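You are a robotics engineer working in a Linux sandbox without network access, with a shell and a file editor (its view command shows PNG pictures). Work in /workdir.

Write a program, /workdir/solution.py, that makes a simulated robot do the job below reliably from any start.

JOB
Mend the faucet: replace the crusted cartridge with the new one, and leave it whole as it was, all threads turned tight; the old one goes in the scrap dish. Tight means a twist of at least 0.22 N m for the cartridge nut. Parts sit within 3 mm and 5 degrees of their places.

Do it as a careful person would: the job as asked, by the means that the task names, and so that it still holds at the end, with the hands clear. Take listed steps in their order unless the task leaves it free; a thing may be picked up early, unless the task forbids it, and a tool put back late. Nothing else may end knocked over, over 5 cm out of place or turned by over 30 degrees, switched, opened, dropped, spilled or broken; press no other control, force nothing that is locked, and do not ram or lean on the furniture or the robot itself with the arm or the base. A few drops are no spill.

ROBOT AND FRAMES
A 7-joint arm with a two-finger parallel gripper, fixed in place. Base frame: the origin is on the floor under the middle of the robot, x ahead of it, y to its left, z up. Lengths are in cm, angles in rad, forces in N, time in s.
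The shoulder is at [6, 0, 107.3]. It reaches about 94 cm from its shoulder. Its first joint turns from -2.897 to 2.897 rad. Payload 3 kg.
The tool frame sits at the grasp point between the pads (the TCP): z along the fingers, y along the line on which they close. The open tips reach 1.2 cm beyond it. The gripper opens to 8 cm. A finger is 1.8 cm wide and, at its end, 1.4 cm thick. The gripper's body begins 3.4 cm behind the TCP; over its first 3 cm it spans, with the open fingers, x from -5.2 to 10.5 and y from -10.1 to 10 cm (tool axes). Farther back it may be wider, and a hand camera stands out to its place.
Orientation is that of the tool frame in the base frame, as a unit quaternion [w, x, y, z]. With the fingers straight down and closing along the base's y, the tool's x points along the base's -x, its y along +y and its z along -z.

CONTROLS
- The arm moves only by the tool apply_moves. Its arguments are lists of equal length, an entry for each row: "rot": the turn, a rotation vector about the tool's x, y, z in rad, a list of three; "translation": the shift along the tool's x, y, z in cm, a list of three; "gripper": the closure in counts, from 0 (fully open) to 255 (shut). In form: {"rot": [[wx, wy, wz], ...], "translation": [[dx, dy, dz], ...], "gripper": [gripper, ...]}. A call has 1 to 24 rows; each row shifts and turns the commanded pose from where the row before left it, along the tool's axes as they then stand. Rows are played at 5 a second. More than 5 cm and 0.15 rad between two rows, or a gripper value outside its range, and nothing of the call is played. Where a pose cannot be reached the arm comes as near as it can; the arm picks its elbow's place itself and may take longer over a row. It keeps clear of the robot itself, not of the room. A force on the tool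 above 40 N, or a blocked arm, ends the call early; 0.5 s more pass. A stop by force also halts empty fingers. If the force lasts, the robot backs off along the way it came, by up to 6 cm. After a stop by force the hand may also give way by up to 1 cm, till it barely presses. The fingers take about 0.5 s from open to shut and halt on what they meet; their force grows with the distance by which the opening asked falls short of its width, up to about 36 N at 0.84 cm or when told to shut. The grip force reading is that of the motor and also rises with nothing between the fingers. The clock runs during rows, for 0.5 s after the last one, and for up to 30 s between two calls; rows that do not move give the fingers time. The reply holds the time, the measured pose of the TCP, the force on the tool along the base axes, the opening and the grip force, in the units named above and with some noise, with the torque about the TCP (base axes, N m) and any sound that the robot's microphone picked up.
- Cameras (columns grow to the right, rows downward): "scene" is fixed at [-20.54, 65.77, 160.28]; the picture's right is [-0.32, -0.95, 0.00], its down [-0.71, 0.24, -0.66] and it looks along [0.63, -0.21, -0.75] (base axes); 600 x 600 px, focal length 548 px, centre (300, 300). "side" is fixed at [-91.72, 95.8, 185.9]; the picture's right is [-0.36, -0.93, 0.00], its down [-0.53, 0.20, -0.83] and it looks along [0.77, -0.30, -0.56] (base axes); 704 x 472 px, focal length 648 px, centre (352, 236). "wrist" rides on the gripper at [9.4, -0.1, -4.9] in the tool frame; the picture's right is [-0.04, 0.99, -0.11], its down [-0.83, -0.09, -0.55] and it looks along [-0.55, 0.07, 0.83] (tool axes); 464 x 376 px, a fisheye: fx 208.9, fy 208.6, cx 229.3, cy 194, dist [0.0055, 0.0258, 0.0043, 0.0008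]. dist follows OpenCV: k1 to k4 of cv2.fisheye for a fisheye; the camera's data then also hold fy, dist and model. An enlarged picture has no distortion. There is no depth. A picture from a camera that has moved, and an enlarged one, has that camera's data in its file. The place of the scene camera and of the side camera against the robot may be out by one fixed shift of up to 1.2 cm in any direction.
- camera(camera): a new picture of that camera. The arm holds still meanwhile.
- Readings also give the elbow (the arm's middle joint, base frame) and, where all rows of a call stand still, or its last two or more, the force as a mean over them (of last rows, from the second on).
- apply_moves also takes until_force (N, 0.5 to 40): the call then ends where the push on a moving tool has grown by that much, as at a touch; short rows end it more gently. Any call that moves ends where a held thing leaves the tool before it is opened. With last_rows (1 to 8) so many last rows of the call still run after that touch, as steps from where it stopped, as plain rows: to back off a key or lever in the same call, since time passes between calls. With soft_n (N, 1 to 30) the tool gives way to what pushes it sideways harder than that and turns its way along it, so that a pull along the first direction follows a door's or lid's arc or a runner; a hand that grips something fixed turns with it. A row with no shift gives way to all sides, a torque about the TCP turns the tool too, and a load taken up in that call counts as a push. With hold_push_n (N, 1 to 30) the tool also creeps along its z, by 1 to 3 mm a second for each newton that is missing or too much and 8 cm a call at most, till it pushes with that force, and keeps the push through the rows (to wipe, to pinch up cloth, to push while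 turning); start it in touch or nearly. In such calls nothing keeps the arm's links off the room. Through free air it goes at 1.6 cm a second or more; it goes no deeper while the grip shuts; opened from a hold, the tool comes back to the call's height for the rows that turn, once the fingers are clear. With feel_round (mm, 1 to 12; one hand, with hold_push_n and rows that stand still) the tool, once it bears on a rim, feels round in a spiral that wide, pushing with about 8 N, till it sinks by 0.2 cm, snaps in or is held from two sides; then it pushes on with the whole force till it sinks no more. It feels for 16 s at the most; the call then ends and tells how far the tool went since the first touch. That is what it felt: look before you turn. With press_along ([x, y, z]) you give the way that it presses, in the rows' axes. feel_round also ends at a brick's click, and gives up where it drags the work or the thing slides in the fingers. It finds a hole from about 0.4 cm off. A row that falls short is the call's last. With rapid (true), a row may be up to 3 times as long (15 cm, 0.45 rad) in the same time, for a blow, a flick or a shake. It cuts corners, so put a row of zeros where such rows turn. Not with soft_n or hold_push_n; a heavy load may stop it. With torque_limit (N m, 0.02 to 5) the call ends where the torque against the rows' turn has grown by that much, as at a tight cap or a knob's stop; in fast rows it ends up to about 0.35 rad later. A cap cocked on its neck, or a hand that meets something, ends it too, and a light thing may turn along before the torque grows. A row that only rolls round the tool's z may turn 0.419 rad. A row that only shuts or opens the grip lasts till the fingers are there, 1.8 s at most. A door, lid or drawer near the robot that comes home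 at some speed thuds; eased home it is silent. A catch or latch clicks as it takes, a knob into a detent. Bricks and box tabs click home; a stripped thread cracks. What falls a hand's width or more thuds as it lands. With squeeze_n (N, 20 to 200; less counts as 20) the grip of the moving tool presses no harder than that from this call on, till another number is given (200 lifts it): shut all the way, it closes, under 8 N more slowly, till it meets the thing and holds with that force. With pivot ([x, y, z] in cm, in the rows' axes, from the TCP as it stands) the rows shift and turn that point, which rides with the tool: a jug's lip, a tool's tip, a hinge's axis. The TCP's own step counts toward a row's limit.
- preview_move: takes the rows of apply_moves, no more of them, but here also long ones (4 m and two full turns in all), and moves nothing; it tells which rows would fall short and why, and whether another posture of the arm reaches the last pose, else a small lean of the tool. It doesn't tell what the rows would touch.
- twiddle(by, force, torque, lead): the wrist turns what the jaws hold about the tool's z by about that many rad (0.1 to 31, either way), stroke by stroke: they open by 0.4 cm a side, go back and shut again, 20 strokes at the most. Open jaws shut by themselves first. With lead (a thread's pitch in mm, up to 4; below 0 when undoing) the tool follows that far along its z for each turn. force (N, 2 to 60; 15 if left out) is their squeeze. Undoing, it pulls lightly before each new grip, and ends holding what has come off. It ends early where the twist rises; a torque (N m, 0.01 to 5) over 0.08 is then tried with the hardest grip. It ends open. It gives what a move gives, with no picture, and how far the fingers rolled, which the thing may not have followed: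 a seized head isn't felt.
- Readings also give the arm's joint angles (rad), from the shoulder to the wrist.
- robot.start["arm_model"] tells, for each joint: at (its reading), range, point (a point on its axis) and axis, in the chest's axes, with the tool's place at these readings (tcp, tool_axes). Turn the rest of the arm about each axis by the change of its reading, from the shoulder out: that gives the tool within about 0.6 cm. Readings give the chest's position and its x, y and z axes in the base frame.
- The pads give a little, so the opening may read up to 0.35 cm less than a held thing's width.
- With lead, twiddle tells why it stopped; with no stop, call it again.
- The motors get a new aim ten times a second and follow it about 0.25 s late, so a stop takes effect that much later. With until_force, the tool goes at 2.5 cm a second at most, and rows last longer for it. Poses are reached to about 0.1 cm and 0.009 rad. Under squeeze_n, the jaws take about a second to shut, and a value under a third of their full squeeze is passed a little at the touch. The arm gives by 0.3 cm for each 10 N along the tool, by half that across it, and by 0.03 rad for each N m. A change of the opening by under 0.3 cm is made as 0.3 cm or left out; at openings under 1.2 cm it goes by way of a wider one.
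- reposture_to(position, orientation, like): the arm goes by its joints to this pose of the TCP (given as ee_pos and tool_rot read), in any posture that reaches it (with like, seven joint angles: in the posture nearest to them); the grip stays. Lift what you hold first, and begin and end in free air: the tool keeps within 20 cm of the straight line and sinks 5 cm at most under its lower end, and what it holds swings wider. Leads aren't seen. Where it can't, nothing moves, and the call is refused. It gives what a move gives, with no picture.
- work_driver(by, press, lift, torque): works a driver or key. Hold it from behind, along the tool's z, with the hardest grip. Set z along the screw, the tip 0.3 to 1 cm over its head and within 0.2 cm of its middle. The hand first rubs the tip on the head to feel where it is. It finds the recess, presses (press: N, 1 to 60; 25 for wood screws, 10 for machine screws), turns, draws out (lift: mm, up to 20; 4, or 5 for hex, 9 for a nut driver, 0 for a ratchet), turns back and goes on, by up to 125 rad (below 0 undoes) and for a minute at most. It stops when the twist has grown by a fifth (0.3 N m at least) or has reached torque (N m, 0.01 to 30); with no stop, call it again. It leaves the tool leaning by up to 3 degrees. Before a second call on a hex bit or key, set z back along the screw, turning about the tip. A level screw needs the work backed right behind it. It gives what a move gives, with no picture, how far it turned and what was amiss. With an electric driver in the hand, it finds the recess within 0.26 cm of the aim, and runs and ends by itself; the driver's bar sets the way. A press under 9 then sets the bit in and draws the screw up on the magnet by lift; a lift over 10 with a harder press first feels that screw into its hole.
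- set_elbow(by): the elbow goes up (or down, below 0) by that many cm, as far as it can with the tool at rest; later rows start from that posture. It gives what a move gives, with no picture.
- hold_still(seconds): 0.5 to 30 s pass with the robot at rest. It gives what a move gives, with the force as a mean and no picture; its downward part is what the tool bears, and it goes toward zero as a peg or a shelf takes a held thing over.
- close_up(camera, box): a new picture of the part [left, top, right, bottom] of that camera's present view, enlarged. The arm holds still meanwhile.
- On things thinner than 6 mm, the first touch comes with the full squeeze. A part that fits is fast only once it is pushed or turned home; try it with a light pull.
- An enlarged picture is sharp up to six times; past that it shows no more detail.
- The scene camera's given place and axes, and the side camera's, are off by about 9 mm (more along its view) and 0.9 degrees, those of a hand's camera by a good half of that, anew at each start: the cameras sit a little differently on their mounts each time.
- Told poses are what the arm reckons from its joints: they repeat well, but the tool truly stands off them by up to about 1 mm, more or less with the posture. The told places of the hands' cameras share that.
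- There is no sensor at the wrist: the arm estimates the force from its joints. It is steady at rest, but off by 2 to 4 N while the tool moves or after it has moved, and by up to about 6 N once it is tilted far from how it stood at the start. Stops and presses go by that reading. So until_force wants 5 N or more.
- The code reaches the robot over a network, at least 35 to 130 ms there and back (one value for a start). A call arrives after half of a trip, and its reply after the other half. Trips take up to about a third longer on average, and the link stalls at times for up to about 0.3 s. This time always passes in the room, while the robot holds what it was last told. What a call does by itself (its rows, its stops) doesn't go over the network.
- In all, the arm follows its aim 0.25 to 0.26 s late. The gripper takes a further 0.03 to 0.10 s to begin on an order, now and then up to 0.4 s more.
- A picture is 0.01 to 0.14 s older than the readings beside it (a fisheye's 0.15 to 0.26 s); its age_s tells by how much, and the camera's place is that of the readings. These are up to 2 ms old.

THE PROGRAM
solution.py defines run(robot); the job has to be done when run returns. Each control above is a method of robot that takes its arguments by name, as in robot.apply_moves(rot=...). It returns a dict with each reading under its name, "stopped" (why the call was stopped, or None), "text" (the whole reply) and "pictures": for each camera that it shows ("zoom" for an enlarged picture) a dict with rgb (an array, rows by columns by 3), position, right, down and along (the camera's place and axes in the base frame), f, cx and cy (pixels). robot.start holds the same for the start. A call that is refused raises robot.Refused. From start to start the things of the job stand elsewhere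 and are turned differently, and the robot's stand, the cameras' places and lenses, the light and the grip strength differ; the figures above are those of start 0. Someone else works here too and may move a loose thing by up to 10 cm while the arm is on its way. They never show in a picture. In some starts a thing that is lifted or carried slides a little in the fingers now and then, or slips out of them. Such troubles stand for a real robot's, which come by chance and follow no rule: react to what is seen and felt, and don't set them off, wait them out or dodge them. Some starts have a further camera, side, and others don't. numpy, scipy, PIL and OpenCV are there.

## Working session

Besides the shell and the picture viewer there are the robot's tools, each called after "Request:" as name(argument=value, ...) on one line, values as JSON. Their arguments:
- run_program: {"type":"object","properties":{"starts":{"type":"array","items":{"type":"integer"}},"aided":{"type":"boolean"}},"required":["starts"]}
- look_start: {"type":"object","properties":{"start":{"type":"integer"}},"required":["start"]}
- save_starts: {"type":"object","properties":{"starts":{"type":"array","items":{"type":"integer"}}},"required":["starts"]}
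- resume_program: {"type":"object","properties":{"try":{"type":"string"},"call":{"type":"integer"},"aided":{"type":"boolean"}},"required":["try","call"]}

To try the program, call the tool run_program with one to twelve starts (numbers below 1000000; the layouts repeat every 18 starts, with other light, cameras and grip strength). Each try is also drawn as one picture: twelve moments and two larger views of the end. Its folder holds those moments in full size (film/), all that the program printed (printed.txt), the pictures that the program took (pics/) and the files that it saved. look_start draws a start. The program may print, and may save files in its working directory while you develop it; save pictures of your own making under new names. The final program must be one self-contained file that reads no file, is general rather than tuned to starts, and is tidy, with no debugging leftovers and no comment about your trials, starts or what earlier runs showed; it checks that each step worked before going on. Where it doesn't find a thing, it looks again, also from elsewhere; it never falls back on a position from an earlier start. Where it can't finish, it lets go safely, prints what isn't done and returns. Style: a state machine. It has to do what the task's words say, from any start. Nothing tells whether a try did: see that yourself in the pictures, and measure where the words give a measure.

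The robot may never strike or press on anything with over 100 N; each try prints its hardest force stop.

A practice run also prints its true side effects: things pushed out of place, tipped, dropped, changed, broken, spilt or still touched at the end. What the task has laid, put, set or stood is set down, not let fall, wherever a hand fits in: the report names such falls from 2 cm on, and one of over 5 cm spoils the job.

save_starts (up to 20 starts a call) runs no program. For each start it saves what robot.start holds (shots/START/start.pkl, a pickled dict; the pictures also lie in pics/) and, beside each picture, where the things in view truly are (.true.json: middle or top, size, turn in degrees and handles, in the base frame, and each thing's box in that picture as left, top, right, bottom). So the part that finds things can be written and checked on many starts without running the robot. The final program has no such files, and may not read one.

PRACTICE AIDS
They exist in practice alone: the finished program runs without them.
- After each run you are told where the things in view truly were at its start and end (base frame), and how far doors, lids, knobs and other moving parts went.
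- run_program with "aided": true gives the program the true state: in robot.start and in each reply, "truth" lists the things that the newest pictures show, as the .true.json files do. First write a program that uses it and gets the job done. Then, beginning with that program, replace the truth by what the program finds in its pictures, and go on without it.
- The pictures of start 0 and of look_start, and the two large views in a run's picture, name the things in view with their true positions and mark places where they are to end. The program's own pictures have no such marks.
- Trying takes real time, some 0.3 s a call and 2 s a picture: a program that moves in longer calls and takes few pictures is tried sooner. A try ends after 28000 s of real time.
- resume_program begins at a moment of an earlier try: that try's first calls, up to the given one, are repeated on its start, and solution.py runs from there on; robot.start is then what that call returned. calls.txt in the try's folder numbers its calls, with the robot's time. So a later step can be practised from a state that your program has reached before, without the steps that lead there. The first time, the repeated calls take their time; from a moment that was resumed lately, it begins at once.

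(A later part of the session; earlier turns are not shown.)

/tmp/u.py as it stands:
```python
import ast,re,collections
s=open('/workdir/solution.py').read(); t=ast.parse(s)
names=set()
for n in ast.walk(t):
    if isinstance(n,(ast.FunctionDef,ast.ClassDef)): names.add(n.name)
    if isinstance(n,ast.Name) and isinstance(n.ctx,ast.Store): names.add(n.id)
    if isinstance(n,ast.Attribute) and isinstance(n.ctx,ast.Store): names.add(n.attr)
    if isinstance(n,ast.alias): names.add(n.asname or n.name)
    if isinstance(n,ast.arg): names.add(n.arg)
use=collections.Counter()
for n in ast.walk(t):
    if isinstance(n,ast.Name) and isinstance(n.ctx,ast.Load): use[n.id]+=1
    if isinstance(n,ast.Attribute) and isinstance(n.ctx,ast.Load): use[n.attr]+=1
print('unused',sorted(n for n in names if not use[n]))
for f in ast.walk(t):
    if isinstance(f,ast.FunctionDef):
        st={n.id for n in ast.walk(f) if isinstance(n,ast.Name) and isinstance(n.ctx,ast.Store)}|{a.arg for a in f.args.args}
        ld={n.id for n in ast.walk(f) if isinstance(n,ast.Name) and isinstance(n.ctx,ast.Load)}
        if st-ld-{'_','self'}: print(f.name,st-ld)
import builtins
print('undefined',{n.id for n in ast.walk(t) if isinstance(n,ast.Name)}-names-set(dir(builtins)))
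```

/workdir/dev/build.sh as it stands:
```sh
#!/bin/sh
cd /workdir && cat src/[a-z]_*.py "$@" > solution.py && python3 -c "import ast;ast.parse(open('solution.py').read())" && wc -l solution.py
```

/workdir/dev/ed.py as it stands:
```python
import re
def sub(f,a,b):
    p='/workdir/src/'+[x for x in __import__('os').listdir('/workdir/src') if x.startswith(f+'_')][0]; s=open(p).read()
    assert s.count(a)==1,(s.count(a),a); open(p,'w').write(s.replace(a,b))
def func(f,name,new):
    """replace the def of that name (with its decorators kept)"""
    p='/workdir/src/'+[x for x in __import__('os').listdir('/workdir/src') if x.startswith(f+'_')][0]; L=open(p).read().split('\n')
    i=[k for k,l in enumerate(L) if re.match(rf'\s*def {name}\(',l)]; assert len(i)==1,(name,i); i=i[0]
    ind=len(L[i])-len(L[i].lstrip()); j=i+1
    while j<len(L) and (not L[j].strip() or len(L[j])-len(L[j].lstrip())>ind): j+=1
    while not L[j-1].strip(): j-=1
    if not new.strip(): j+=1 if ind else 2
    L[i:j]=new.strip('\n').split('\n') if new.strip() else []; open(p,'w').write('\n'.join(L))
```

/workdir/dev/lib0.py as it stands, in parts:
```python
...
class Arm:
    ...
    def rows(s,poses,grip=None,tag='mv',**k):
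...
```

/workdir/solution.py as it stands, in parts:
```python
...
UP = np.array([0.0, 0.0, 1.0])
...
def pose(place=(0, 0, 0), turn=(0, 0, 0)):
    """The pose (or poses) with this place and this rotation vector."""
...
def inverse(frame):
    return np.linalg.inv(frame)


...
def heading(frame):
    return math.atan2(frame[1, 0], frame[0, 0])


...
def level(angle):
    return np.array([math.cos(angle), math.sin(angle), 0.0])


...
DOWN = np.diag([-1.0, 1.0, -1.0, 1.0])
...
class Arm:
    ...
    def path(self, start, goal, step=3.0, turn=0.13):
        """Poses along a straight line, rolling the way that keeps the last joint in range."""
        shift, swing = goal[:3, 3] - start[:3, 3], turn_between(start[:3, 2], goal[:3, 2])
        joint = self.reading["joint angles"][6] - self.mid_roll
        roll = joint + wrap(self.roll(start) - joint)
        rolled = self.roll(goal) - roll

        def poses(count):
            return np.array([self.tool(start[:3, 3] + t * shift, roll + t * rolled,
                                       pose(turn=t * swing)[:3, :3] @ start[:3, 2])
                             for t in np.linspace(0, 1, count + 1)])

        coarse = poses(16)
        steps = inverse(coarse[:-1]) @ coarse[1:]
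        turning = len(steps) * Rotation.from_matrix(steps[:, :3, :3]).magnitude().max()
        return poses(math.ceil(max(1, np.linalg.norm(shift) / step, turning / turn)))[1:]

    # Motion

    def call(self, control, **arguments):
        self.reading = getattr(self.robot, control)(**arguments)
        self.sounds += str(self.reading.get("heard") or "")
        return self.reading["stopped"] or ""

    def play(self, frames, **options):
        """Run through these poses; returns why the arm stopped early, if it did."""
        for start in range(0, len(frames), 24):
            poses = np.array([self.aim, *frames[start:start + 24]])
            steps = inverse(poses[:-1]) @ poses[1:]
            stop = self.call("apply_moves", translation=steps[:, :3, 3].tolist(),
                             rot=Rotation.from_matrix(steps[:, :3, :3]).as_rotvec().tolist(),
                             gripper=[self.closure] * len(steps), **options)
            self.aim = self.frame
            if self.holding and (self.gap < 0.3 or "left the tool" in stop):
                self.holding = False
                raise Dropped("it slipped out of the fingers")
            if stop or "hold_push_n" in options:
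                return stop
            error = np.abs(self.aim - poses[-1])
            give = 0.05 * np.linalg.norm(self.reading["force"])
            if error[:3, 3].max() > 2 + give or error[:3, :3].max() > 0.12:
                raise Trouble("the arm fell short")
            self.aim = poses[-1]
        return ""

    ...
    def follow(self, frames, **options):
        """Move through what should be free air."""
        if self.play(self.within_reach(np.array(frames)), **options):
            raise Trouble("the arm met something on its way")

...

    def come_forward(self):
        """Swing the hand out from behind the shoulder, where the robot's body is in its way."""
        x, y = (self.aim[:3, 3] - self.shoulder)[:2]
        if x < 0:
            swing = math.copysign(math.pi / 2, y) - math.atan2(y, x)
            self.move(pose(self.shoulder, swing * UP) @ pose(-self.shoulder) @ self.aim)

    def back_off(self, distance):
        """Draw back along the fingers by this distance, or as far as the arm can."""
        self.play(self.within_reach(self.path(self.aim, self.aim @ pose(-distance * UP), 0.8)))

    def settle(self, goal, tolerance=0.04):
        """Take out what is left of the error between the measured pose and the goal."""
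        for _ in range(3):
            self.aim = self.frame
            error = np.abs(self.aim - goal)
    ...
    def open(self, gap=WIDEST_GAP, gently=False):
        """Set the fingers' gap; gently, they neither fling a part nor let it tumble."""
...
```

Request:
run_program(starts=[1057,1201,1012], aided=true)

```text
start 1057: the program ran to its end; ended at 18 s after 15 calls; force stops 0; side effects: none; picture: runs/089_start1057/film.png
truly, at the start (base frame, cm): new cartridge middle [4.2, 51.7, 77.0], turned 100.0 degrees; faucet shroud middle [16.5, 59.7, 81.9], turned -32.0 degrees; faucet lever middle [19.5, 57.8, 85.2], turned -32.0 degrees; faucet scrap top [26.9, 39.5, 74.2], turned -46.0 degrees
truly, at the end (base frame, cm): new cartridge middle [4.2, 51.7, 77.0], turned 100.0 degrees; faucet shroud middle [16.5, 59.7, 81.9], turned -32.0 degrees; faucet lever middle [19.5, 57.8, 85.2], turned -32.0 degrees; faucet scrap top [26.9, 39.5, 74.2], turned -46.0 degrees; scrap dish middle [26.9, 39.5, 75.2], turned -46.0 degrees
plain row 3, 5, 6 (row 3: the arm would meet the robot's body; short by 1.1 cm and 0.017 rad; another posture of the arm reaches the last pose)
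3.2 44.131051426404966 12 None
3.2 38 12 None
3.2 50 12 None
3.0 44.131051426404966 12 None
3.0 38 12 None
3.0 50 12 None
3.4 44.131051426404966 12 None
3.4 38 12 None
3.4 50 12 None

[-38.09, -2.59, 119.27] [2.079, -0.649, 0.855, 2.122, 0.473, 1.494, -0.417] [7.79, -15.9, 135.71] [-0.7, -1.3, 1.0]

[-6.02, -0.75, 119.12] [2.436, -1.534, 0.22, 2.662, 0.248, 2.0, -0.648] [28.59, -21.69, 116.51] [-0.6, -0.8, 0.0]

[8.04, 11.79, 119.24] [1.559, -1.452, -0.056, 2.679, -0.052, 1.913, 0.141] [6.09, -30.41, 119.2] [-1.4, -0.6, -0.2]

[13.78, 44.28, 115.23] [1.63, -0.351, -0.206, 2.224, -0.073, 1.267, 0.065] [7.91, -3.22, 139.71] [-1.4, -1.8, 0.6]

start 1201: the program ran to its end; ended at 18 s after 15 calls; force stops 0; side effects: none; picture: runs/089_start1201/film.png
truly, at the start (base frame, cm): new cartridge middle [4.2, 51.7, 77.0], turned 100.0 degrees; faucet shroud middle [16.5, 59.7, 81.9], turned -32.0 degrees; faucet lever middle [19.5, 57.8, 85.2], turned -32.0 degrees; faucet scrap top [26.9, 39.5, 74.2], turned -46.0 degrees
truly, at the end (base frame, cm): new cartridge middle [4.2, 51.7, 77.0], turned 100.0 degrees; faucet shroud middle [16.5, 59.7, 81.9], turned -32.0 degrees; faucet lever middle [19.5, 57.8, 85.2], turned -32.0 degrees; faucet scrap top [26.9, 39.5, 74.2], turned -46.0 degrees; scrap dish middle [26.9, 39.5, 75.2], turned -46.0 degrees
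plain row 3, 5, 6 (row 3: the arm would meet the robot's body; short by 1.7 cm and 0.035 rad; another posture of the arm reaches the last pose)
3.2 43.76665397308778 12 None
3.2 38 12 None
3.2 50 12 None
3.0 43.76665397308778 12 None
3.0 38 12 None
3.0 50 12 None
3.4 43.76665397308778 12 None
3.4 38 12 None
3.4 50 12 None

[-37.7, -2.53, 119.19] [2.026, -0.705, 0.876, 2.131, 0.52, 1.518, -0.463] [7.51, -17.6, 134.8] [0.9, 1.7, 0.5]

[-6.02, -0.73, 119.19] [2.384, -1.543, 0.232, 2.656, 0.26, 2.011, -0.695] [27.51, -22.91, 116.19] [0.5, 4.5, 0.8]

[8.09, 11.75, 119.29] [1.506, -1.452, -0.037, 2.679, -0.038, 1.909, 0.089] [4.39, -30.38, 119.19] [1.5, 0.6, -0.1]

[13.77, 44.37, 115.35] [1.539, -0.342, -0.126, 2.218, -0.044, 1.269, 0.04] [6.91, -2.89, 139.8] [-0.9, 1.9, 0.6]

start 1012: the program ran to its end; ended at 18 s after 15 calls; force stops 0; side effects: none; picture: runs/089_start1012/film.png
truly, at the start (base frame, cm): new cartridge middle [9.5, 64.8, 76.5], turned 90.0 degrees; faucet shroud middle [20.8, 52.5, 81.3], turned -36.0 degrees; faucet lever middle [23.6, 50.5, 84.5], turned -36.0 degrees; faucet scrap top [33.2, 29.5, 73.7], turned -47.0 degrees
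truly, at the end (base frame, cm): new cartridge middle [9.5, 64.8, 76.5], turned 90.0 degrees; faucet shroud middle [20.8, 52.5, 81.3], turned -36.0 degrees; faucet lever middle [23.6, 50.5, 84.5], turned -36.0 degrees; faucet scrap top [33.2, 29.5, 73.7], turned -47.0 degrees
plain row 3, 4, 5, 6 (row 3: the arm would meet the robot's body; short by 3.4 cm and 0.087 rad; another posture of the arm reaches the last pose)
3.2 41.40027173823863 12 None
3.2 38 12 row 2, 3, 4, 5, 6, 7, 8, 9, 10, 11, 12, 13, 14, 15, 16, 17, 18, 19, 20, 21, 22, 23, 24 (row 2: the arm would meet the robot's body; short by 7.9 cm and 0.541 rad; another posture of the arm reaches the last pose)
3.2 50 12 None
3.0 41.40027173823863 12 None
3.0 38 12 row 2, 3, 4, 5, 6, 7, 8, 9, 10, 11, 12, 13, 14, 15, 16, 17, 18, 19, 20, 21, 22, 23, 24 (row 2: the arm would meet the robot's body; short by 5.7 cm and 0.419 rad; another posture of the arm reaches the last pose)
3.0 50 12 None
3.4 41.40027173823863 12 None
3.4 38 12 row 2, 3, 4, 5, 6, 7, 8, 9, 10, 11, 12, 13, 14, 15, 16, 17, 18, 19, 20, 21, 22, 23, 24 (row 2: the arm would meet the robot's body; short by 5.6 cm and 0.332 rad; another posture of the arm reaches the last pose)
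3.4 50 12 None

[-35.41, -2.37, 119.26] [1.571, -1.257, 0.892, 2.126, 0.906, 1.92, -0.848] [-0.4, -28.52, 122.01] [1.2, -0.5, 0.5]

[-5.93, -0.75, 119.28] [1.991, -1.642, 0.286, 2.628, 0.342, 2.128, -1.04] [17.01, -30.18, 112.92] [0.4, -1.7, 0.4]

[8.04, 11.77, 119.3] [1.091, -1.461, 0.098, 2.674, 0.103, 1.925, -0.262] [-8.8, -26.7, 118.89] [0.7, -2.0, -2.1]

[13.73, 44.3, 115.38] [0.953, -0.375, 0.389, 2.22, 0.145, 1.276, -0.124] [0.9, -1.81, 139.53] [0.2, -1.2, 1.4]
```

```bash
cd /workdir && python3 - <<'E'
exec(open('/workdir/dev/ed.py').read())
func('e','come_forward','''
    def come_forward(self):
        """Swing the hand out from behind the shoulder, drawn in if the body bars its way."""
        x, y = (self.aim[:3, 3] - self.shoulder)[:2]
        if x >= 0:
            return
        abreast = math.copysign(math.pi / 2, y)
        swing = pose(self.shoulder, (abreast - math.atan2(y, x)) * UP) @ pose(-self.shoulder)
        way = self.path(self.aim, swing @ self.aim)
        if self.robot.preview_move(**self.rows(way[:24])).get("would fall short"):
            behind, ahead = 2 * abreast, 0.9 * abreast
            way = self.arcs([(behind, 50, 12), (behind, 12, 12), (ahead, 12, 12), (ahead, 45, 8)])
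            self.home = way[-1]
        self.follow(way)
''')
sub('e','''        return poses(math.ceil(max(1, np.linalg.norm(shift) / step, turning / turn)))[1:]
''','''        return poses(math.ceil(max(1, np.linalg.norm(shift) / step, turning / turn)))[1:]

    def arcs(self, corners):
        """Upright poses round the shoulder, through corners given as (bearing, radius, height)."""
        x, y, z = self.aim[:3, 3] - self.shoulder
        stops = np.array([(math.atan2(y, x), math.hypot(x, y), z, heading(self.aim @ DOWN)),
                          *((*corner, corner[0]) for corner in corners)])
        legs = [np.linspace(a, b, 2 + int(np.abs((b - a) / (0.06, 2.5, 2.5, 0.13)).max()))[1:]
                for a, b in zip(stops, stops[1:])]
        return [pose(self.shoulder + radius * level(bearing) + height * UP, turn * UP) @ DOWN
                for bearing, radius, height, turn in np.vstack(legs)]
''')
sub('e','''    def play(self, frames, **options):
        """Run through these poses; returns why the arm stopped early, if it did."""
        for start in range(0, len(frames), 24):
            poses = np.array([self.aim, *frames[start:start + 24]])
            steps = inverse(poses[:-1]) @ poses[1:]
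            stop = self.call("apply_moves", translation=steps[:, :3, 3].tolist(),
                             rot=Rotation.from_matrix(steps[:, :3, :3]).as_rotvec().tolist(),
                             gripper=[self.closure] * len(steps), **options)
''','''    def rows(self, frames):
        """The rows that lead from the present aim through these poses."""
        poses = np.array([self.aim, *frames])
        steps = inverse(poses[:-1]) @ poses[1:]
        return dict(translation=steps[:, :3, 3].tolist(), gripper=[self.closure] * len(steps),
                    rot=Rotation.from_matrix(steps[:, :3, :3]).as_rotvec().tolist())

    def play(self, frames, **options):
        """Run through these poses; returns why the arm stopped early, if it did."""
        for start in range(0, len(frames), 24):
            poses = frames[start:start + 24]
            stop = self.call("apply_moves", **self.rows(poses), **options)
''')
E
dev/build.sh; awk 'length>100' solution.py; python3 /tmp/u.py; cp solution.py dev/clean_v6.py
```

```text
2075 solution.py
unused ['_', 'approach', 'check_stem', 'drag', 'give_up', 'make_room', 'measure', 'next_step', 'press', 'release', 'scrap', 'seek', 'survey', 'tighten', 'unscrew', 'verify', 'withdraw']
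undefined set()
```

Request:
run_program(starts=[1057,1201,1012,247,1048,1011])

```text
start 1057: the program ran to its end; ended at 680 s after 345 calls; force stops 0; side effects: none; picture: runs/090_start1057/film.png
truly, at the start (base frame, cm): new cartridge middle [4.2, 51.7, 77.0], turned 100.0 degrees; faucet shroud middle [16.5, 59.7, 81.9], turned -32.0 degrees; faucet lever middle [19.5, 57.8, 85.2], turned -32.0 degrees; faucet scrap top [26.9, 39.5, 74.2], turned -46.0 degrees
truly, at the end (base frame, cm): new cartridge middle [16.5, 59.6, 82.4], turned -32.0 degrees; faucet shroud middle [16.5, 59.7, 81.9], turned -33.0 degrees; faucet lever middle [19.5, 57.8, 85.1], turned -32.0 degrees; crusted cartridge middle [26.6, 39.8, 77.4], turned 11.0 degrees; faucet scrap top [26.9, 39.5, 74.2], turned -46.0 degrees; leaflet middle [34.8, 71.9, 87.4], turned -25.0 degrees; scrap dish middle [26.9, 39.5, 75.2], turned -46.0 degrees
The lever is set aside.
The shroud is set aside.
The cartridge nut is set aside.
The crusted cartridge is put in the scrap dish.
The new cartridge is fitted.
The cartridge nut is fitted.
The shroud is fitted.
The lever is fitted.
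The faucet is mended.

start 1201: the program ran to its end; ended at 697 s after 332 calls; force stops 0; side effects: none; picture: runs/090_start1201/film.png
truly, at the start (base frame, cm): new cartridge middle [4.2, 51.7, 77.0], turned 100.0 degrees; faucet shroud middle [16.5, 59.7, 81.9], turned -32.0 degrees; faucet lever middle [19.5, 57.8, 85.2], turned -32.0 degrees; faucet scrap top [26.9, 39.5, 74.2], turned -46.0 degrees
truly, at the end (base frame, cm): new cartridge middle [16.4, 59.6, 82.4], turned -31.0 degrees; faucet shroud middle [16.5, 59.7, 81.9], turned -37.0 degrees; faucet lever middle [19.5, 57.8, 85.2], turned -32.0 degrees; crusted cartridge middle [26.8, 39.6, 77.4], turned 10.0 degrees; faucet scrap top [26.9, 39.5, 74.2], turned -46.0 degrees; leaflet middle [34.8, 71.9, 87.4], turned -25.0 degrees; scrap dish middle [26.9, 39.5, 75.2], turned -46.0 degrees
The lever is set aside.
The shroud is set aside.
The cartridge nut is set aside.
The crusted cartridge is put in the scrap dish.
The new cartridge is fitted.
The cartridge nut is fitted.
The shroud is fitted.
The lever is fitted.
The faucet is mended.

start 1012: the program ran to its end; ended at 786 s after 393 calls; force stops 0; side effects: none; picture: runs/090_start1012/film.png
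truly, at the start (base frame, cm): new cartridge middle [9.5, 64.8, 76.5], turned 90.0 degrees; faucet shroud middle [20.8, 52.5, 81.3], turned -36.0 degrees; faucet lever middle [23.6, 50.5, 84.5], turned -36.0 degrees; faucet scrap top [33.2, 29.5, 73.7], turned -47.0 degrees
truly, at the end (base frame, cm): new cartridge middle [20.7, 52.5, 81.8], turned -35.0 degrees; faucet shroud middle [20.8, 52.5, 81.3], turned -40.0 degrees; faucet lever middle [23.6, 50.5, 84.5], turned -35.0 degrees; crusted cartridge middle [34.0, 29.2, 76.9], turned -175.0 degrees; faucet scrap top [33.4, 29.4, 73.7], turned -47.0 degrees; leaflet middle [41.5, 63.3, 86.6], turned -19.0 degrees; scrap dish middle [33.4, 29.4, 74.7], turned -47.0 degrees
The lever is set aside.
The shroud is set aside.
The cartridge nut is set aside.
scrap (crusted cartridge): it slipped out of the fingers
release (crusted cartridge): it is not where it was
The crusted cartridge is put in the scrap dish.
The new cartridge is fitted.
The cartridge nut is fitted.
The shroud is fitted.
The lever is fitted.
The faucet is mended.

start 247: the program ran to its end; ended at 719 s after 367 calls; force stops 0; side effects: none; picture: runs/090_start247/film.png
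truly, at the start (base frame, cm): new cartridge middle [4.2, 51.7, 77.0], turned 100.0 degrees; faucet shroud middle [16.6, 59.7, 81.9], turned -32.0 degrees; faucet lever middle [19.6, 57.8, 85.2], turned -32.0 degrees; faucet scrap top [26.9, 39.5, 74.2], turned -46.0 degrees
truly, at the end (base frame, cm): new cartridge middle [16.5, 59.5, 82.4], turned -33.0 degrees; faucet shroud middle [16.6, 59.7, 81.9], turned -36.0 degrees; faucet lever middle [19.6, 57.8, 85.2], turned -32.0 degrees; crusted cartridge middle [27.0, 39.5, 77.4], turned 30.0 degrees; faucet scrap top [26.9, 39.5, 74.2], turned -46.0 degrees; leaflet middle [34.8, 71.9, 87.4], turned -26.0 degrees; scrap dish middle [26.9, 39.5, 75.2], turned -46.0 degrees
The lever is set aside.
The shroud is set aside.
The cartridge nut is set aside.
The crusted cartridge is put in the scrap dish.
approach (new cartridge): it is not where it was
The new cartridge is fitted.
The cartridge nut is fitted.
The shroud is fitted.
The lever is fitted.
The faucet is mended.

start 1048: the program ran to its end; ended at 907 s after 484 calls; force stops 1, the hardest at 40 N; side effects: none; picture: runs/090_start1048/film.png
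truly, at the start (base frame, cm): new cartridge middle [9.5, 64.8, 76.5], turned 90.0 degrees; faucet shroud middle [20.8, 52.5, 81.3], turned -36.0 degrees; faucet lever middle [23.6, 50.5, 84.5], turned -36.0 degrees; faucet scrap top [33.2, 29.5, 73.7], turned -47.0 degrees
truly, at the end (base frame, cm): new cartridge middle [20.7, 52.4, 81.8], turned -37.0 degrees; faucet shroud middle [20.8, 52.5, 81.3], turned -35.0 degrees; faucet lever middle [23.6, 50.5, 84.5], turned -35.0 degrees; crusted cartridge middle [33.2, 29.6, 76.9], turned 10.0 degrees; faucet scrap top [33.2, 29.5, 73.7], turned -47.0 degrees; leaflet middle [41.5, 63.3, 86.6], turned -19.0 degrees; scrap dish middle [33.2, 29.5, 74.7], turned -47.0 degrees
The lever is set aside.
The shroud is set aside.
park (cartridge nut): it slipped out of the fingers
seek (cartridge nut): the fingers didn't close on it
The cartridge nut is set aside.
The crusted cartridge is put in the scrap dish.
The new cartridge is fitted.
insert (cartridge nut): it slipped out of the fingers
seek (cartridge nut): the fingers didn't close on it
lift (cartridge nut): it slipped out of the fingers
seek (cartridge nut): the fingers didn't close on it
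The cartridge nut is fitted.
insert (shroud): it slipped out of the fingers
park (shroud): it slipped out of the fingers
The shroud is fitted.
The lever is fitted.
The faucet is mended.

start 1011: the program ran to its end; ended at 889 s after 490 calls; force stops 0; side effects: none; picture: runs/090_start1011/film.png
truly, at the start (base frame, cm): new cartridge middle [18.2, 78.4, 77.6], turned -160.0 degrees; faucet shroud middle [30.4, 71.5, 82.4], turned -41.0 degrees; faucet lever middle [33.0, 69.2, 85.6], turned -41.0 degrees; faucet scrap top [46.6, 47.6, 74.8], turned -25.0 degrees
truly, at the end (base frame, cm): new cartridge middle [30.3, 71.5, 82.9], turned -40.0 degrees; faucet shroud middle [30.4, 71.5, 82.4], turned -84.0 degrees; faucet lever middle [33.0, 69.2, 85.6], turned -41.0 degrees; crusted cartridge middle [46.7, 47.7, 78.0], turned 11.0 degrees; faucet scrap top [46.6, 47.6, 74.8], turned -25.0 degrees; leaflet middle [60.5, 86.7, 88.2], turned -56.0 degrees; scrap dish middle [46.6, 47.6, 75.8], turned -25.0 degrees
The lever is set aside.
park (shroud): it slipped out of the fingers
The shroud is set aside.
The cartridge nut is set aside.
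The crusted cartridge is put in the scrap dish.
insert (new cartridge): it slipped out of the fingers
The new cartridge is fitted.
insert (cartridge nut): it slipped out of the fingers
The cartridge nut is fitted.
The shroud is fitted.
The lever is fitted.
The faucet is mended.
```

```bash
cd /workdir && grep -n "def headings" -A6 src/*.py; ls runs/090_start1201; cat src/f_bench.py
```

```text
src/c_vision.py:259:def headings(count, span=2 * math.pi):
src/c_vision.py-260-    return pose(turn=np.outer(np.arange(count) * span / count, UP))
src/c_vision.py-261-
src/c_vision.py-262-
src/c_vision.py-263-def search(shape, guesses, views, spread, tolerance, others=(), final=0.05):
src/c_vision.py-264-    """Let the likeliest guesses climb toward the edges; returns the best belief and frame.
src/c_vision.py-265-
calls.txt
film
film.png
pics
printed.txt
solution.py
# ------------------------------------------------- the bench, and planning

MAX_LEAN = 0.98        # of the tool, from straight down
RIGHTS_ITSELF = 0.55   # the tilt from which a part that is let go still settles upright
HANDY_REACH = 58       # level distance from the shoulder at which the arm works best
MOVED_BY = 10          # how far someone may have moved a loose thing since it was seen
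TALLEST = 7            # of the loose things
RUN_UP = 6             # length of the straight way by which the fingers come round a part


class Part(Thing):
    """A part of the faucet, wherever it is at present."""

    def __init__(self, name, kind, faucet, size):
        super().__init__(name, kind.shape.scaled(size), raised(faucet, kind.seat * size))
        self.kind, self.size, self.seat = kind, size, self.frame

    @property
    def centre(self):
        """The middle of its main body, in its own frame."""
        return self.shape.solids[0].frame[:3, 3]

    @property
    def middle(self):
        return placed(self.frame, self.centre[None])[0]

    @property
    def over_seat(self):
        return self.place[2] - self.seat[2, 3]

    @property
    def on_axis(self):
        """Whether it stands upright in its seat or in the way down to it."""
        return bool(self.frame is not None and flat_distance(self.place, self.seat[:3, 3]) < 0.2
                    and tilt(self.frame) < 0.07 and -0.5 < self.over_seat < self.kind.entry + 0.5)

    @property
    def askew(self):
        """How far it is turned from the way that it should point in its seat."""
        return 0.0 if self.kind.is_round else abs(heading(inverse(self.seat) @ self.frame))

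    def width_in(self, tool):
        """How wide it is along the line on which the fingers close."""
        return round(np.ptp(self.skin @ tool[:3, 1]), 1)


class Bench:
    """Where everything is, and where the hand has room."""

    def __init__(self, arm, faucet, size):
        self.arm = arm
        self.dish, self.leaflet = Thing("scrap dish", DISH), Thing("leaflet", LEAFLET)
        self.set_faucet(faucet, size)
        line = np.arange(-60.0, 61.0)
        self.cells = np.dstack(np.meshgrid(line, line, [0.0], indexing="ij")) + faucet[:3, 3]
        self.inland = np.zeros(self.cells.shape[:2])
        self.shunned = []       # spots where a part couldn't be set down

    def set_faucet(self, faucet, size):
        self.height, self.size = faucet[2, 3], size
        self.body = Thing("faucet body", BODY.scaled(size), faucet)
        self.lever = Part("lever", LEVER_KIND, faucet, size)
        self.shroud = Part("shroud", SHROUD_KIND, faucet, size)
        self.nut = Part("cartridge nut", NUT_KIND, faucet, size)
        self.old = Part("crusted cartridge", CARTRIDGE_KIND, faucet, size)
        self.new = Part("new cartridge", CARTRIDGE_KIND, faucet, size)
        self.new.frame = None

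    def things(self, but=None):
        every = (self.body, self.lever, self.shroud, self.nut, self.old, self.new,
                 self.dish, self.leaflet)
        return [t for t in every if t is not but and t.frame is not None]

    def loose_parts(self, but):
        return [t for t in self.things(but) if isinstance(t, Part) and not t.on_axis]

    def below(self, place):
        return np.array([place[0], place[1], self.height])

    def in_dish(self, part):
        offset = placed(inverse(self.dish.frame), part.middle[None])[0]
        return (np.abs(offset) < DISH_ROOM).all()

    def map_top(self, views):
        """Note, for each cell of the bench top, how far it is from the bench's edge."""
        cells = self.cells.reshape(-1, 3)
        votes = np.zeros(len(cells))
        for view in views:
            bare, inside = view.sample(view.colours["bench"], cells)
            votes += np.where(bare, 1, -1) * inside * view.open_to(cells, self.things(), 0.5)
        top = (votes > 0).reshape(self.inland.shape)
        labels, _ = ndimage.label(ndimage.binary_opening(top, iterations=2))
        largest = np.argwhere(labels == np.bincount(labels[labels > 0]).argmax())
        outline = cv2.convexHull(largest[:, ::-1].astype(np.int32))
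        top = cv2.fillConvexPoly(np.zeros(top.shape, np.uint8), outline, 1)
        self.inland = ndimage.distance_transform_edt(top)

    def from_edge(self, points):
        index = (points - self.cells[0, 0])[:, :2]
        return ndimage.map_coordinates(self.inland, index.T, order=1)

    def rearward(self, places):
        """How far these places lie behind the shoulder, where the robot's body cramps the arm."""
        return np.maximum(0, self.arm.shoulder[0] - places[..., 0])

    def cramped(self, tools):
        """How much too far behind the shoulder the wrist is in these poses."""
        return np.maximum(0, self.rearward(self.arm.wrist(tools)) - 12)

    def unhandy(self, places):
        """How far these places lie outside the zone in which the arm works best."""
        off_ring = np.abs(flat_distance(places, self.arm.shoulder) - HANDY_REACH)
        return np.maximum(0, off_ring - 12) + 0.4 * self.rearward(places)

    def spot_dish(self, views):
        """Take the dish's place from these pictures; returns whether they show it."""
        seen, frame = find_dish(views, self.body.place, self.things(but=self.dish))
        if seen > LIKELY:
            self.dish.frame = frame
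        return seen > LIKELY

    def spot_leaflet(self, views):
        seen, frame = find_leaflet(views, self.body.place, self.things(but=self.leaflet))
        if seen > LIKELY:
            self.leaflet.frame = frame
        return seen > LIKELY

    def strays(self, views, colour):
        """The places where these pictures show something on the bench that isn't known."""
        cells = self.cells.reshape(-1, 3) + 2 * UP
        odd, seen = np.zeros(len(cells)), np.zeros(len(cells))
        for view in views:
            behind = cells + (cells - view.eye) * 2 / (view.eye[2] - cells[:, 2:])
            shows, usable = view.sample(view.colours[colour], cells)
            if colour == "blue":
                usable &= view.open_to(cells, self.things(), 0.2)
            else:
                usable &= view.open_to(behind, self.things(), 1.0) & (self.from_edge(behind) > 2)
            odd, seen = odd + (shows & usable), seen + usable
        share = (odd / (seen + 0.5)).reshape(self.inland.shape) * (self.inland > 0)
        share = ndimage.gaussian_filter(share, 1.2)
        peaks = (share == ndimage.maximum_filter(share, 7)) & (share > 0.15)
        return list(cells[peaks.ravel()][np.argsort(-share[peaks])[:3]])

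    # Clearance

    def room(self, shape, frames, but=None, with_top=True):
        """How near this shape, in any of these frames, comes to the things or the bench top."""
        points = placed(frames, shape.skin).reshape(-1, 3)
        least = points[:, 2].min() - self.height if with_top else np.inf
        for thing in self.things(but):
            near = thing.distance(points).min()
            if near < least + 2:
                theirs = placed(inverse(frames), thing.skin).reshape(-1, 3)
                least = min(least, near, shape.distance(theirs).min())
        return least

    def arm_room(self, frame, but=None, with_top=True):
        return min(self.room(HAND, frame, but, with_top),
                   self.room(self.arm.forearm(frame), pose(), but) - 0.5)

    def loose_top(self, points, but):
        """How high a loose thing may stand under these points, wherever it has been moved."""
        if self.new.frame is None:
            return self.height + TALLEST
        beneath = points * [1, 1, 0] + (self.height + 1.5) * UP
        return max([t.skin[:, 2].max() for t in (self.dish, *self.loose_parts(but))
                    if t.distance(beneath).min() < MOVED_BY + 1], default=self.height)

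    def clear_level(self, frame, floor, load, but=None):
        """The least height, from floor up, at which the tool has room in this place."""
        points = placed(frame, load.skin)
        lowest = max(self.loose_top(points, but) + 1, self.height + 2.1)
        floor = max(floor, frame[2, 3] + lowest - points[:, 2].min())
        for height in floor + np.arange(0, 48, 2):
            tool = at_height(frame, height)
            if min(self.room(load, tool, but), self.arm_room(tool, but)) > 2:
                break
        return height

    def route(self, start, goal, load, held):
        """The way from over one pose to over another. A part is carried no higher than need be."""
        ends = start[2, 3], goal[2, 3]
        frames = [start, *self.arm.path(start, at_height(goal, ends[0]), 2.0 if held else 3.0)]
        floor = self.height if held else max(ends)
        needed = np.array([self.clear_level(frame, floor, load, held) for frame in frames])
        needed[[0, -1]] = np.maximum(needed[[0, -1]], ends)
        rows = np.arange(len(frames))
        heights = (needed - 1.5 * np.maximum(np.abs(rows - rows[:, None]) - 1, 0)).max(1)
        return [at_height(frame, height) for frame, height in zip(frames, heights)]

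    def neighbour(self, part):
        """Another part that lies on the bench right beside this one, if there is one."""
        return next((t for t in self.loose_parts(but=part)
                     if t.distance(part.skin).min() < 3 and not self.in_dish(t)), None)

    def fits_round(self, tool, gap, side=UP):
        """Whether the hand, this far open, can come from that side to this pose round a part."""
        way_in = pose(np.outer(np.linspace(0, RUN_UP, 4), side)) @ tool
        return (self.room(fingers(gap), way_in) > 0.1
                and all(self.arm_room(frame) > 0.1 for frame in way_in))

    def takes_along(self, tool, gap, part):
        """Whether the fingers, closing on the part, would catch another loose thing with it."""
        across = np.linspace(-gap / 2, gap / 2, 25)
        between = placed(tool, np.array([(x, y, 1.2) for x in (-0.9, 0.9) for y in across]))
        return any(t.distance(between).min() < 0.1 for t in (self.dish, *self.loose_parts(part)))

    # Choices

    def lookouts(self, target, height, count):
        """Poses from which the hand camera sees this place, from well-spread sides."""
        points = target + np.vstack([np.eye(3), -np.eye(3)[:2]]) * 1.5
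        options = []
        for lift in (0, 5, 10, 18):
            for place in disc(target + (height + lift) * UP, 18, 6):
                for roll in np.linspace(-2.4, 2.4, 9):
                    frame = self.arm.tool(place, roll)
                    view = self.arm.foreseen(frame)
                    sight = unit(target - view.eye)
                    aside = math.acos(min(sight @ view.frame[:3, 2], 1))
                    if aside < 0.55 and self.arm.reaches(frame, spare=2):
                        detour = 1.5 * lift + flat_distance(place, target) + self.rearward(place)
                        cost = aside + 0.02 * detour + 0.05 * abs(roll)
                        options.append([cost, frame, view, sight])
        chosen = []
        while options and len(chosen) < count:
            options.sort(key=first)
            _, frame, view, sight = options.pop(0)
            if (view.open_to(points, self.things(), -0.5).mean() > 0.3
                    and min(self.arm_room(frame), self.room(fingers(WIDEST_GAP), frame)) > 3):
                chosen.append(frame)
                for option in options:
                    option[0] += 2 * max(0.0, 1 - np.linalg.norm(option[3] - sight))
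        return sorted(chosen, key=self.arm.roll, reverse=bool(self.arm.roll(self.arm.aim) > 0))

    def choose_grasp(self, part, for_seat, tried=()):
        """The best reachable and clear grasp: the tool's pose on the part, and the hold."""
        options = []
        for hold in part.kind.holds:
            turns, leans = (np.radians(v).ravel()
                            for v in np.meshgrid(hold.turns, np.arange(-175, 180, 5)))
            grasps = (pose(hold.height * part.size * UP, np.outer(turns, UP)) @ DOWN
                      @ pose(turn=np.outer(leans, [0, 1, 0])))
            tools = part.frame @ grasps
            slant = np.arccos(np.clip(-tools[:, 2, 2], -1, 1))
            left_over = np.abs(leans - np.clip(leans, -0.4, MAX_LEAN))
            cost = (hold.cost + 3 * np.abs(leans) + 8 * left_over + slant
                    + 3 * np.abs(tools[:, 2, 1]) + 0.3 * np.abs(self.arm.roll(tools) - 0.5)
                    + 2 * np.maximum(0, 2 - self.arm.slack(tools)) + 0.3 * self.cramped(tools))
            if for_seat and part is not self.nut:
                cost += 4 * ~self.arm.reaches(part.seat @ grasps)
            for other in tried:
                cost += 1.5 * turned_alike(tools, other)
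            usable = np.flatnonzero((slant < MAX_LEAN) & self.arm.reaches(tools)
                                    & ((leans == 0) | (not part.on_axis)))
            options += [(cost[i], grasps[i], hold) for i in usable]
        best = (np.inf, None, None)
        for cost, grasp, hold in sorted(options, key=first):
            if cost >= best[0]:
                break
            tool, gap = part.frame @ grasp, gap_for(hold.width * part.size)
            if self.fits_round(tool, gap) and not self.takes_along(tool, gap, part):
                crowding = max(0.0, 2 - self.arm_room(tool, but=part))
                if not part.on_axis:
                    crowding += 3 * max(0.0, 0.7 - self.room(fingers(gap), tool, part, False))
                best = min(best, (cost + crowding, grasp, hold), key=first)
        return best[1:]

    def catches(self, part, tried):
        """Reachable poses that pinch the part: by its middle, by an end, or across its rim."""
        leans = DOWN @ pose(turn=np.outer(np.linspace(-0.4, MAX_LEAN, 8), [0, 1, 0]))
        turns = (headings(36)[:, None] @ leans).reshape(-1, 4, 4)
        endwise = turns[np.abs(turns[:, :3, 1] @ part.frame[:3, 2]) > 0.96]
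        middles = [place + height * UP for height in (0, 0.5, 1)
                   for place in (part.middle, (part.skin.min(0) + part.skin.max(0)) / 2)]
        ends = placed(part.frame, np.outer((0.4, part.shape.skin[:, 2].max() - 0.4), UP))
        for places, ways, short_by in ((middles, turns, (0, 0.7)), (ends, turns, (0, 0.5, 0.9)),
                                       (middles[:2], endwise, (1.3, 1.8, 2.3))):
            tools = np.vstack([spread_over(places, ways @ pose(-s * UP)) for s in short_by])
            tools = tools[self.arm.reaches(tools)]
            costs = np.array([part.width_in(tool) for tool in tools])
            for other in tried:
                costs += 3 * turned_alike(tools, other)
            yield from tools[np.argsort(costs, kind="stable")]

    def choose_drag(self, part, tried=()):
        """For a part that can't be grasped well: where to catch it, and where to drag it."""
        arm = self.arm
        tool = next((t for t in self.catches(part, tried)
                     if self.fits_round(t, WIDEST_GAP, -t[:3, 2])
                     and not self.takes_along(t, WIDEST_GAP, part)), None)
        if tool is None:
            raise Trouble("there is no room to grasp it")
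        load = Shape(1.0).add(fingers(part.width_in(tool)))
        load.add(part.shape, inverse(tool) @ part.frame)
        options = []
        for angle in np.arange(24) * math.pi / 12:
            way = pose(np.outer((2, 4, 6, 8), level(angle))) @ tool
            for count, frame in enumerate(way):
                room = min(self.room(load, frame, part, with_top=False),
                           self.arm_room(frame, part, with_top=False))
                place = frame[:3, 3]
                if (room < 0.05 or not arm.reaches(frame, flexion=-0.25)
                        or self.from_edge(place[None])[0] < 5):
                    break
                options.append((self.unhandy(place) - 3 * min(room, 3) - count, frame))
        if not options:
            raise Trouble("there is no room to move it")
        return tool, min(options, key=first)[1]

    def stances(self, part, in_hand):
        """Tool poses that put the held part down on the origin: upright, or else on its side."""
        swing = turn_between(in_hand[:3, 2], -UP)
        load = np.vstack([placed(in_hand, part.shape.skin), fingers(self.arm.gap).skin])
        tilts = sorted(np.linspace(0, math.pi, 33),
                       key=lambda t: t if t < RIGHTS_ITSELF else 1 + abs(t - math.pi / 2))
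        for lean in np.linalg.norm(swing) - tilts:
            tool = DOWN @ pose(turn=lean * unit(swing))
            middle = placed(tool @ in_hand, part.centre[None])[0]
            tool[:3, 3] = -middle[0], -middle[1], -placed(tool, load)[:, 2].min()
            if abs(lean) < MAX_LEAN and placed(tool, HAND.skin)[:, 2].min() > 0.5:
                yield tool

    def can_right(self, part, frame):
        """Whether a part that lies on its side like this can be grasped so as to stand it up."""
        arm, top = self.arm, frame[:3, 2]
        grip = frame[:3, 3] + part.kind.holds[0].height * top
        tool = pose(grip, math.atan2(top[1], top[0]) * UP) @ DOWN @ pose(turn=(0, 0.7, 0))
        return (arm.reaches(tool, spare=2, flexion=0.25) and abs(arm.roll(tool)) < 2.2
                and not self.cramped(tool) and self.arm_room(tool, part, with_top=False) > 2)

    def choose_set_down(self, part, in_hand, spots, berth):
        """A reachable pose, if any, that puts the part on one of these spots, best first."""
        best = (np.inf, None)
        for stance in self.stances(part, in_hand):
            on_side = tilt(stance @ in_hand) > RIGHTS_ITSELF
            for rank, spot in enumerate(spots):
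                tools = pose(spot) @ headings(18) @ stance
                tools = tools[self.arm.reaches(tools, spare=1)]
                costs = 0.02 * rank + 0.3 * (np.abs(self.arm.roll(tools)) + self.cramped(tools))
                for cost, tool in sorted(zip(costs, tools), key=first):
                    if cost < best[0]:
                        cost += self.crowding(part, tool @ in_hand, tool, berth)
                        cost += 5 * (on_side and not self.can_right(part, tool @ in_hand))
                        best = min(best, (cost, tool), key=first)
            if best[1] is not None:
                break
        return best[1]

    def crowding(self, part, frame, tool, berth):
        """How much room is lacking round the hand and round the part that it sets down."""
        spare = self.arm_room(tool, but=part, with_top=False)
        opened = fingers(gap_for(self.arm.gap))
        clear = min(self.room(part.shape, raised(frame, 0.1), but=part, with_top=False),
                    self.from_edge(placed(frame, part.shape.skin)).min())
        if spare < 0.5 or clear < 0 or self.room(opened, raised(tool, 0.5), but=part) < 0.2:
            return np.inf
        return max(0.0, 3 - spare) + max(0.0, berth - clear)

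    def free_spots(self, part):
        """Places to park a part: near, handy, and away from the edge and from everything else."""
        spots = disc(self.body.place, 40, 2.5)
        apart = np.min([t.distance(spots + h * UP) for t in self.things(but=part) for h in (1, 6)]
                       + [flat_distance(spots, place) - 3 for place in self.shunned], axis=0)
        from_edge = self.from_edge(spots)
        cost = (0.15 * flat_distance(spots, part.middle) + np.maximum(0, 11 - apart)
                + np.maximum(0, 12 - from_edge) - 0.1 * from_edge + self.unhandy(spots))
        usable = (apart > 5) & (from_edge > 5) & (self.unhandy(spots) < 6)
        return spots[usable][np.argsort(cost[usable])[:30]]
```

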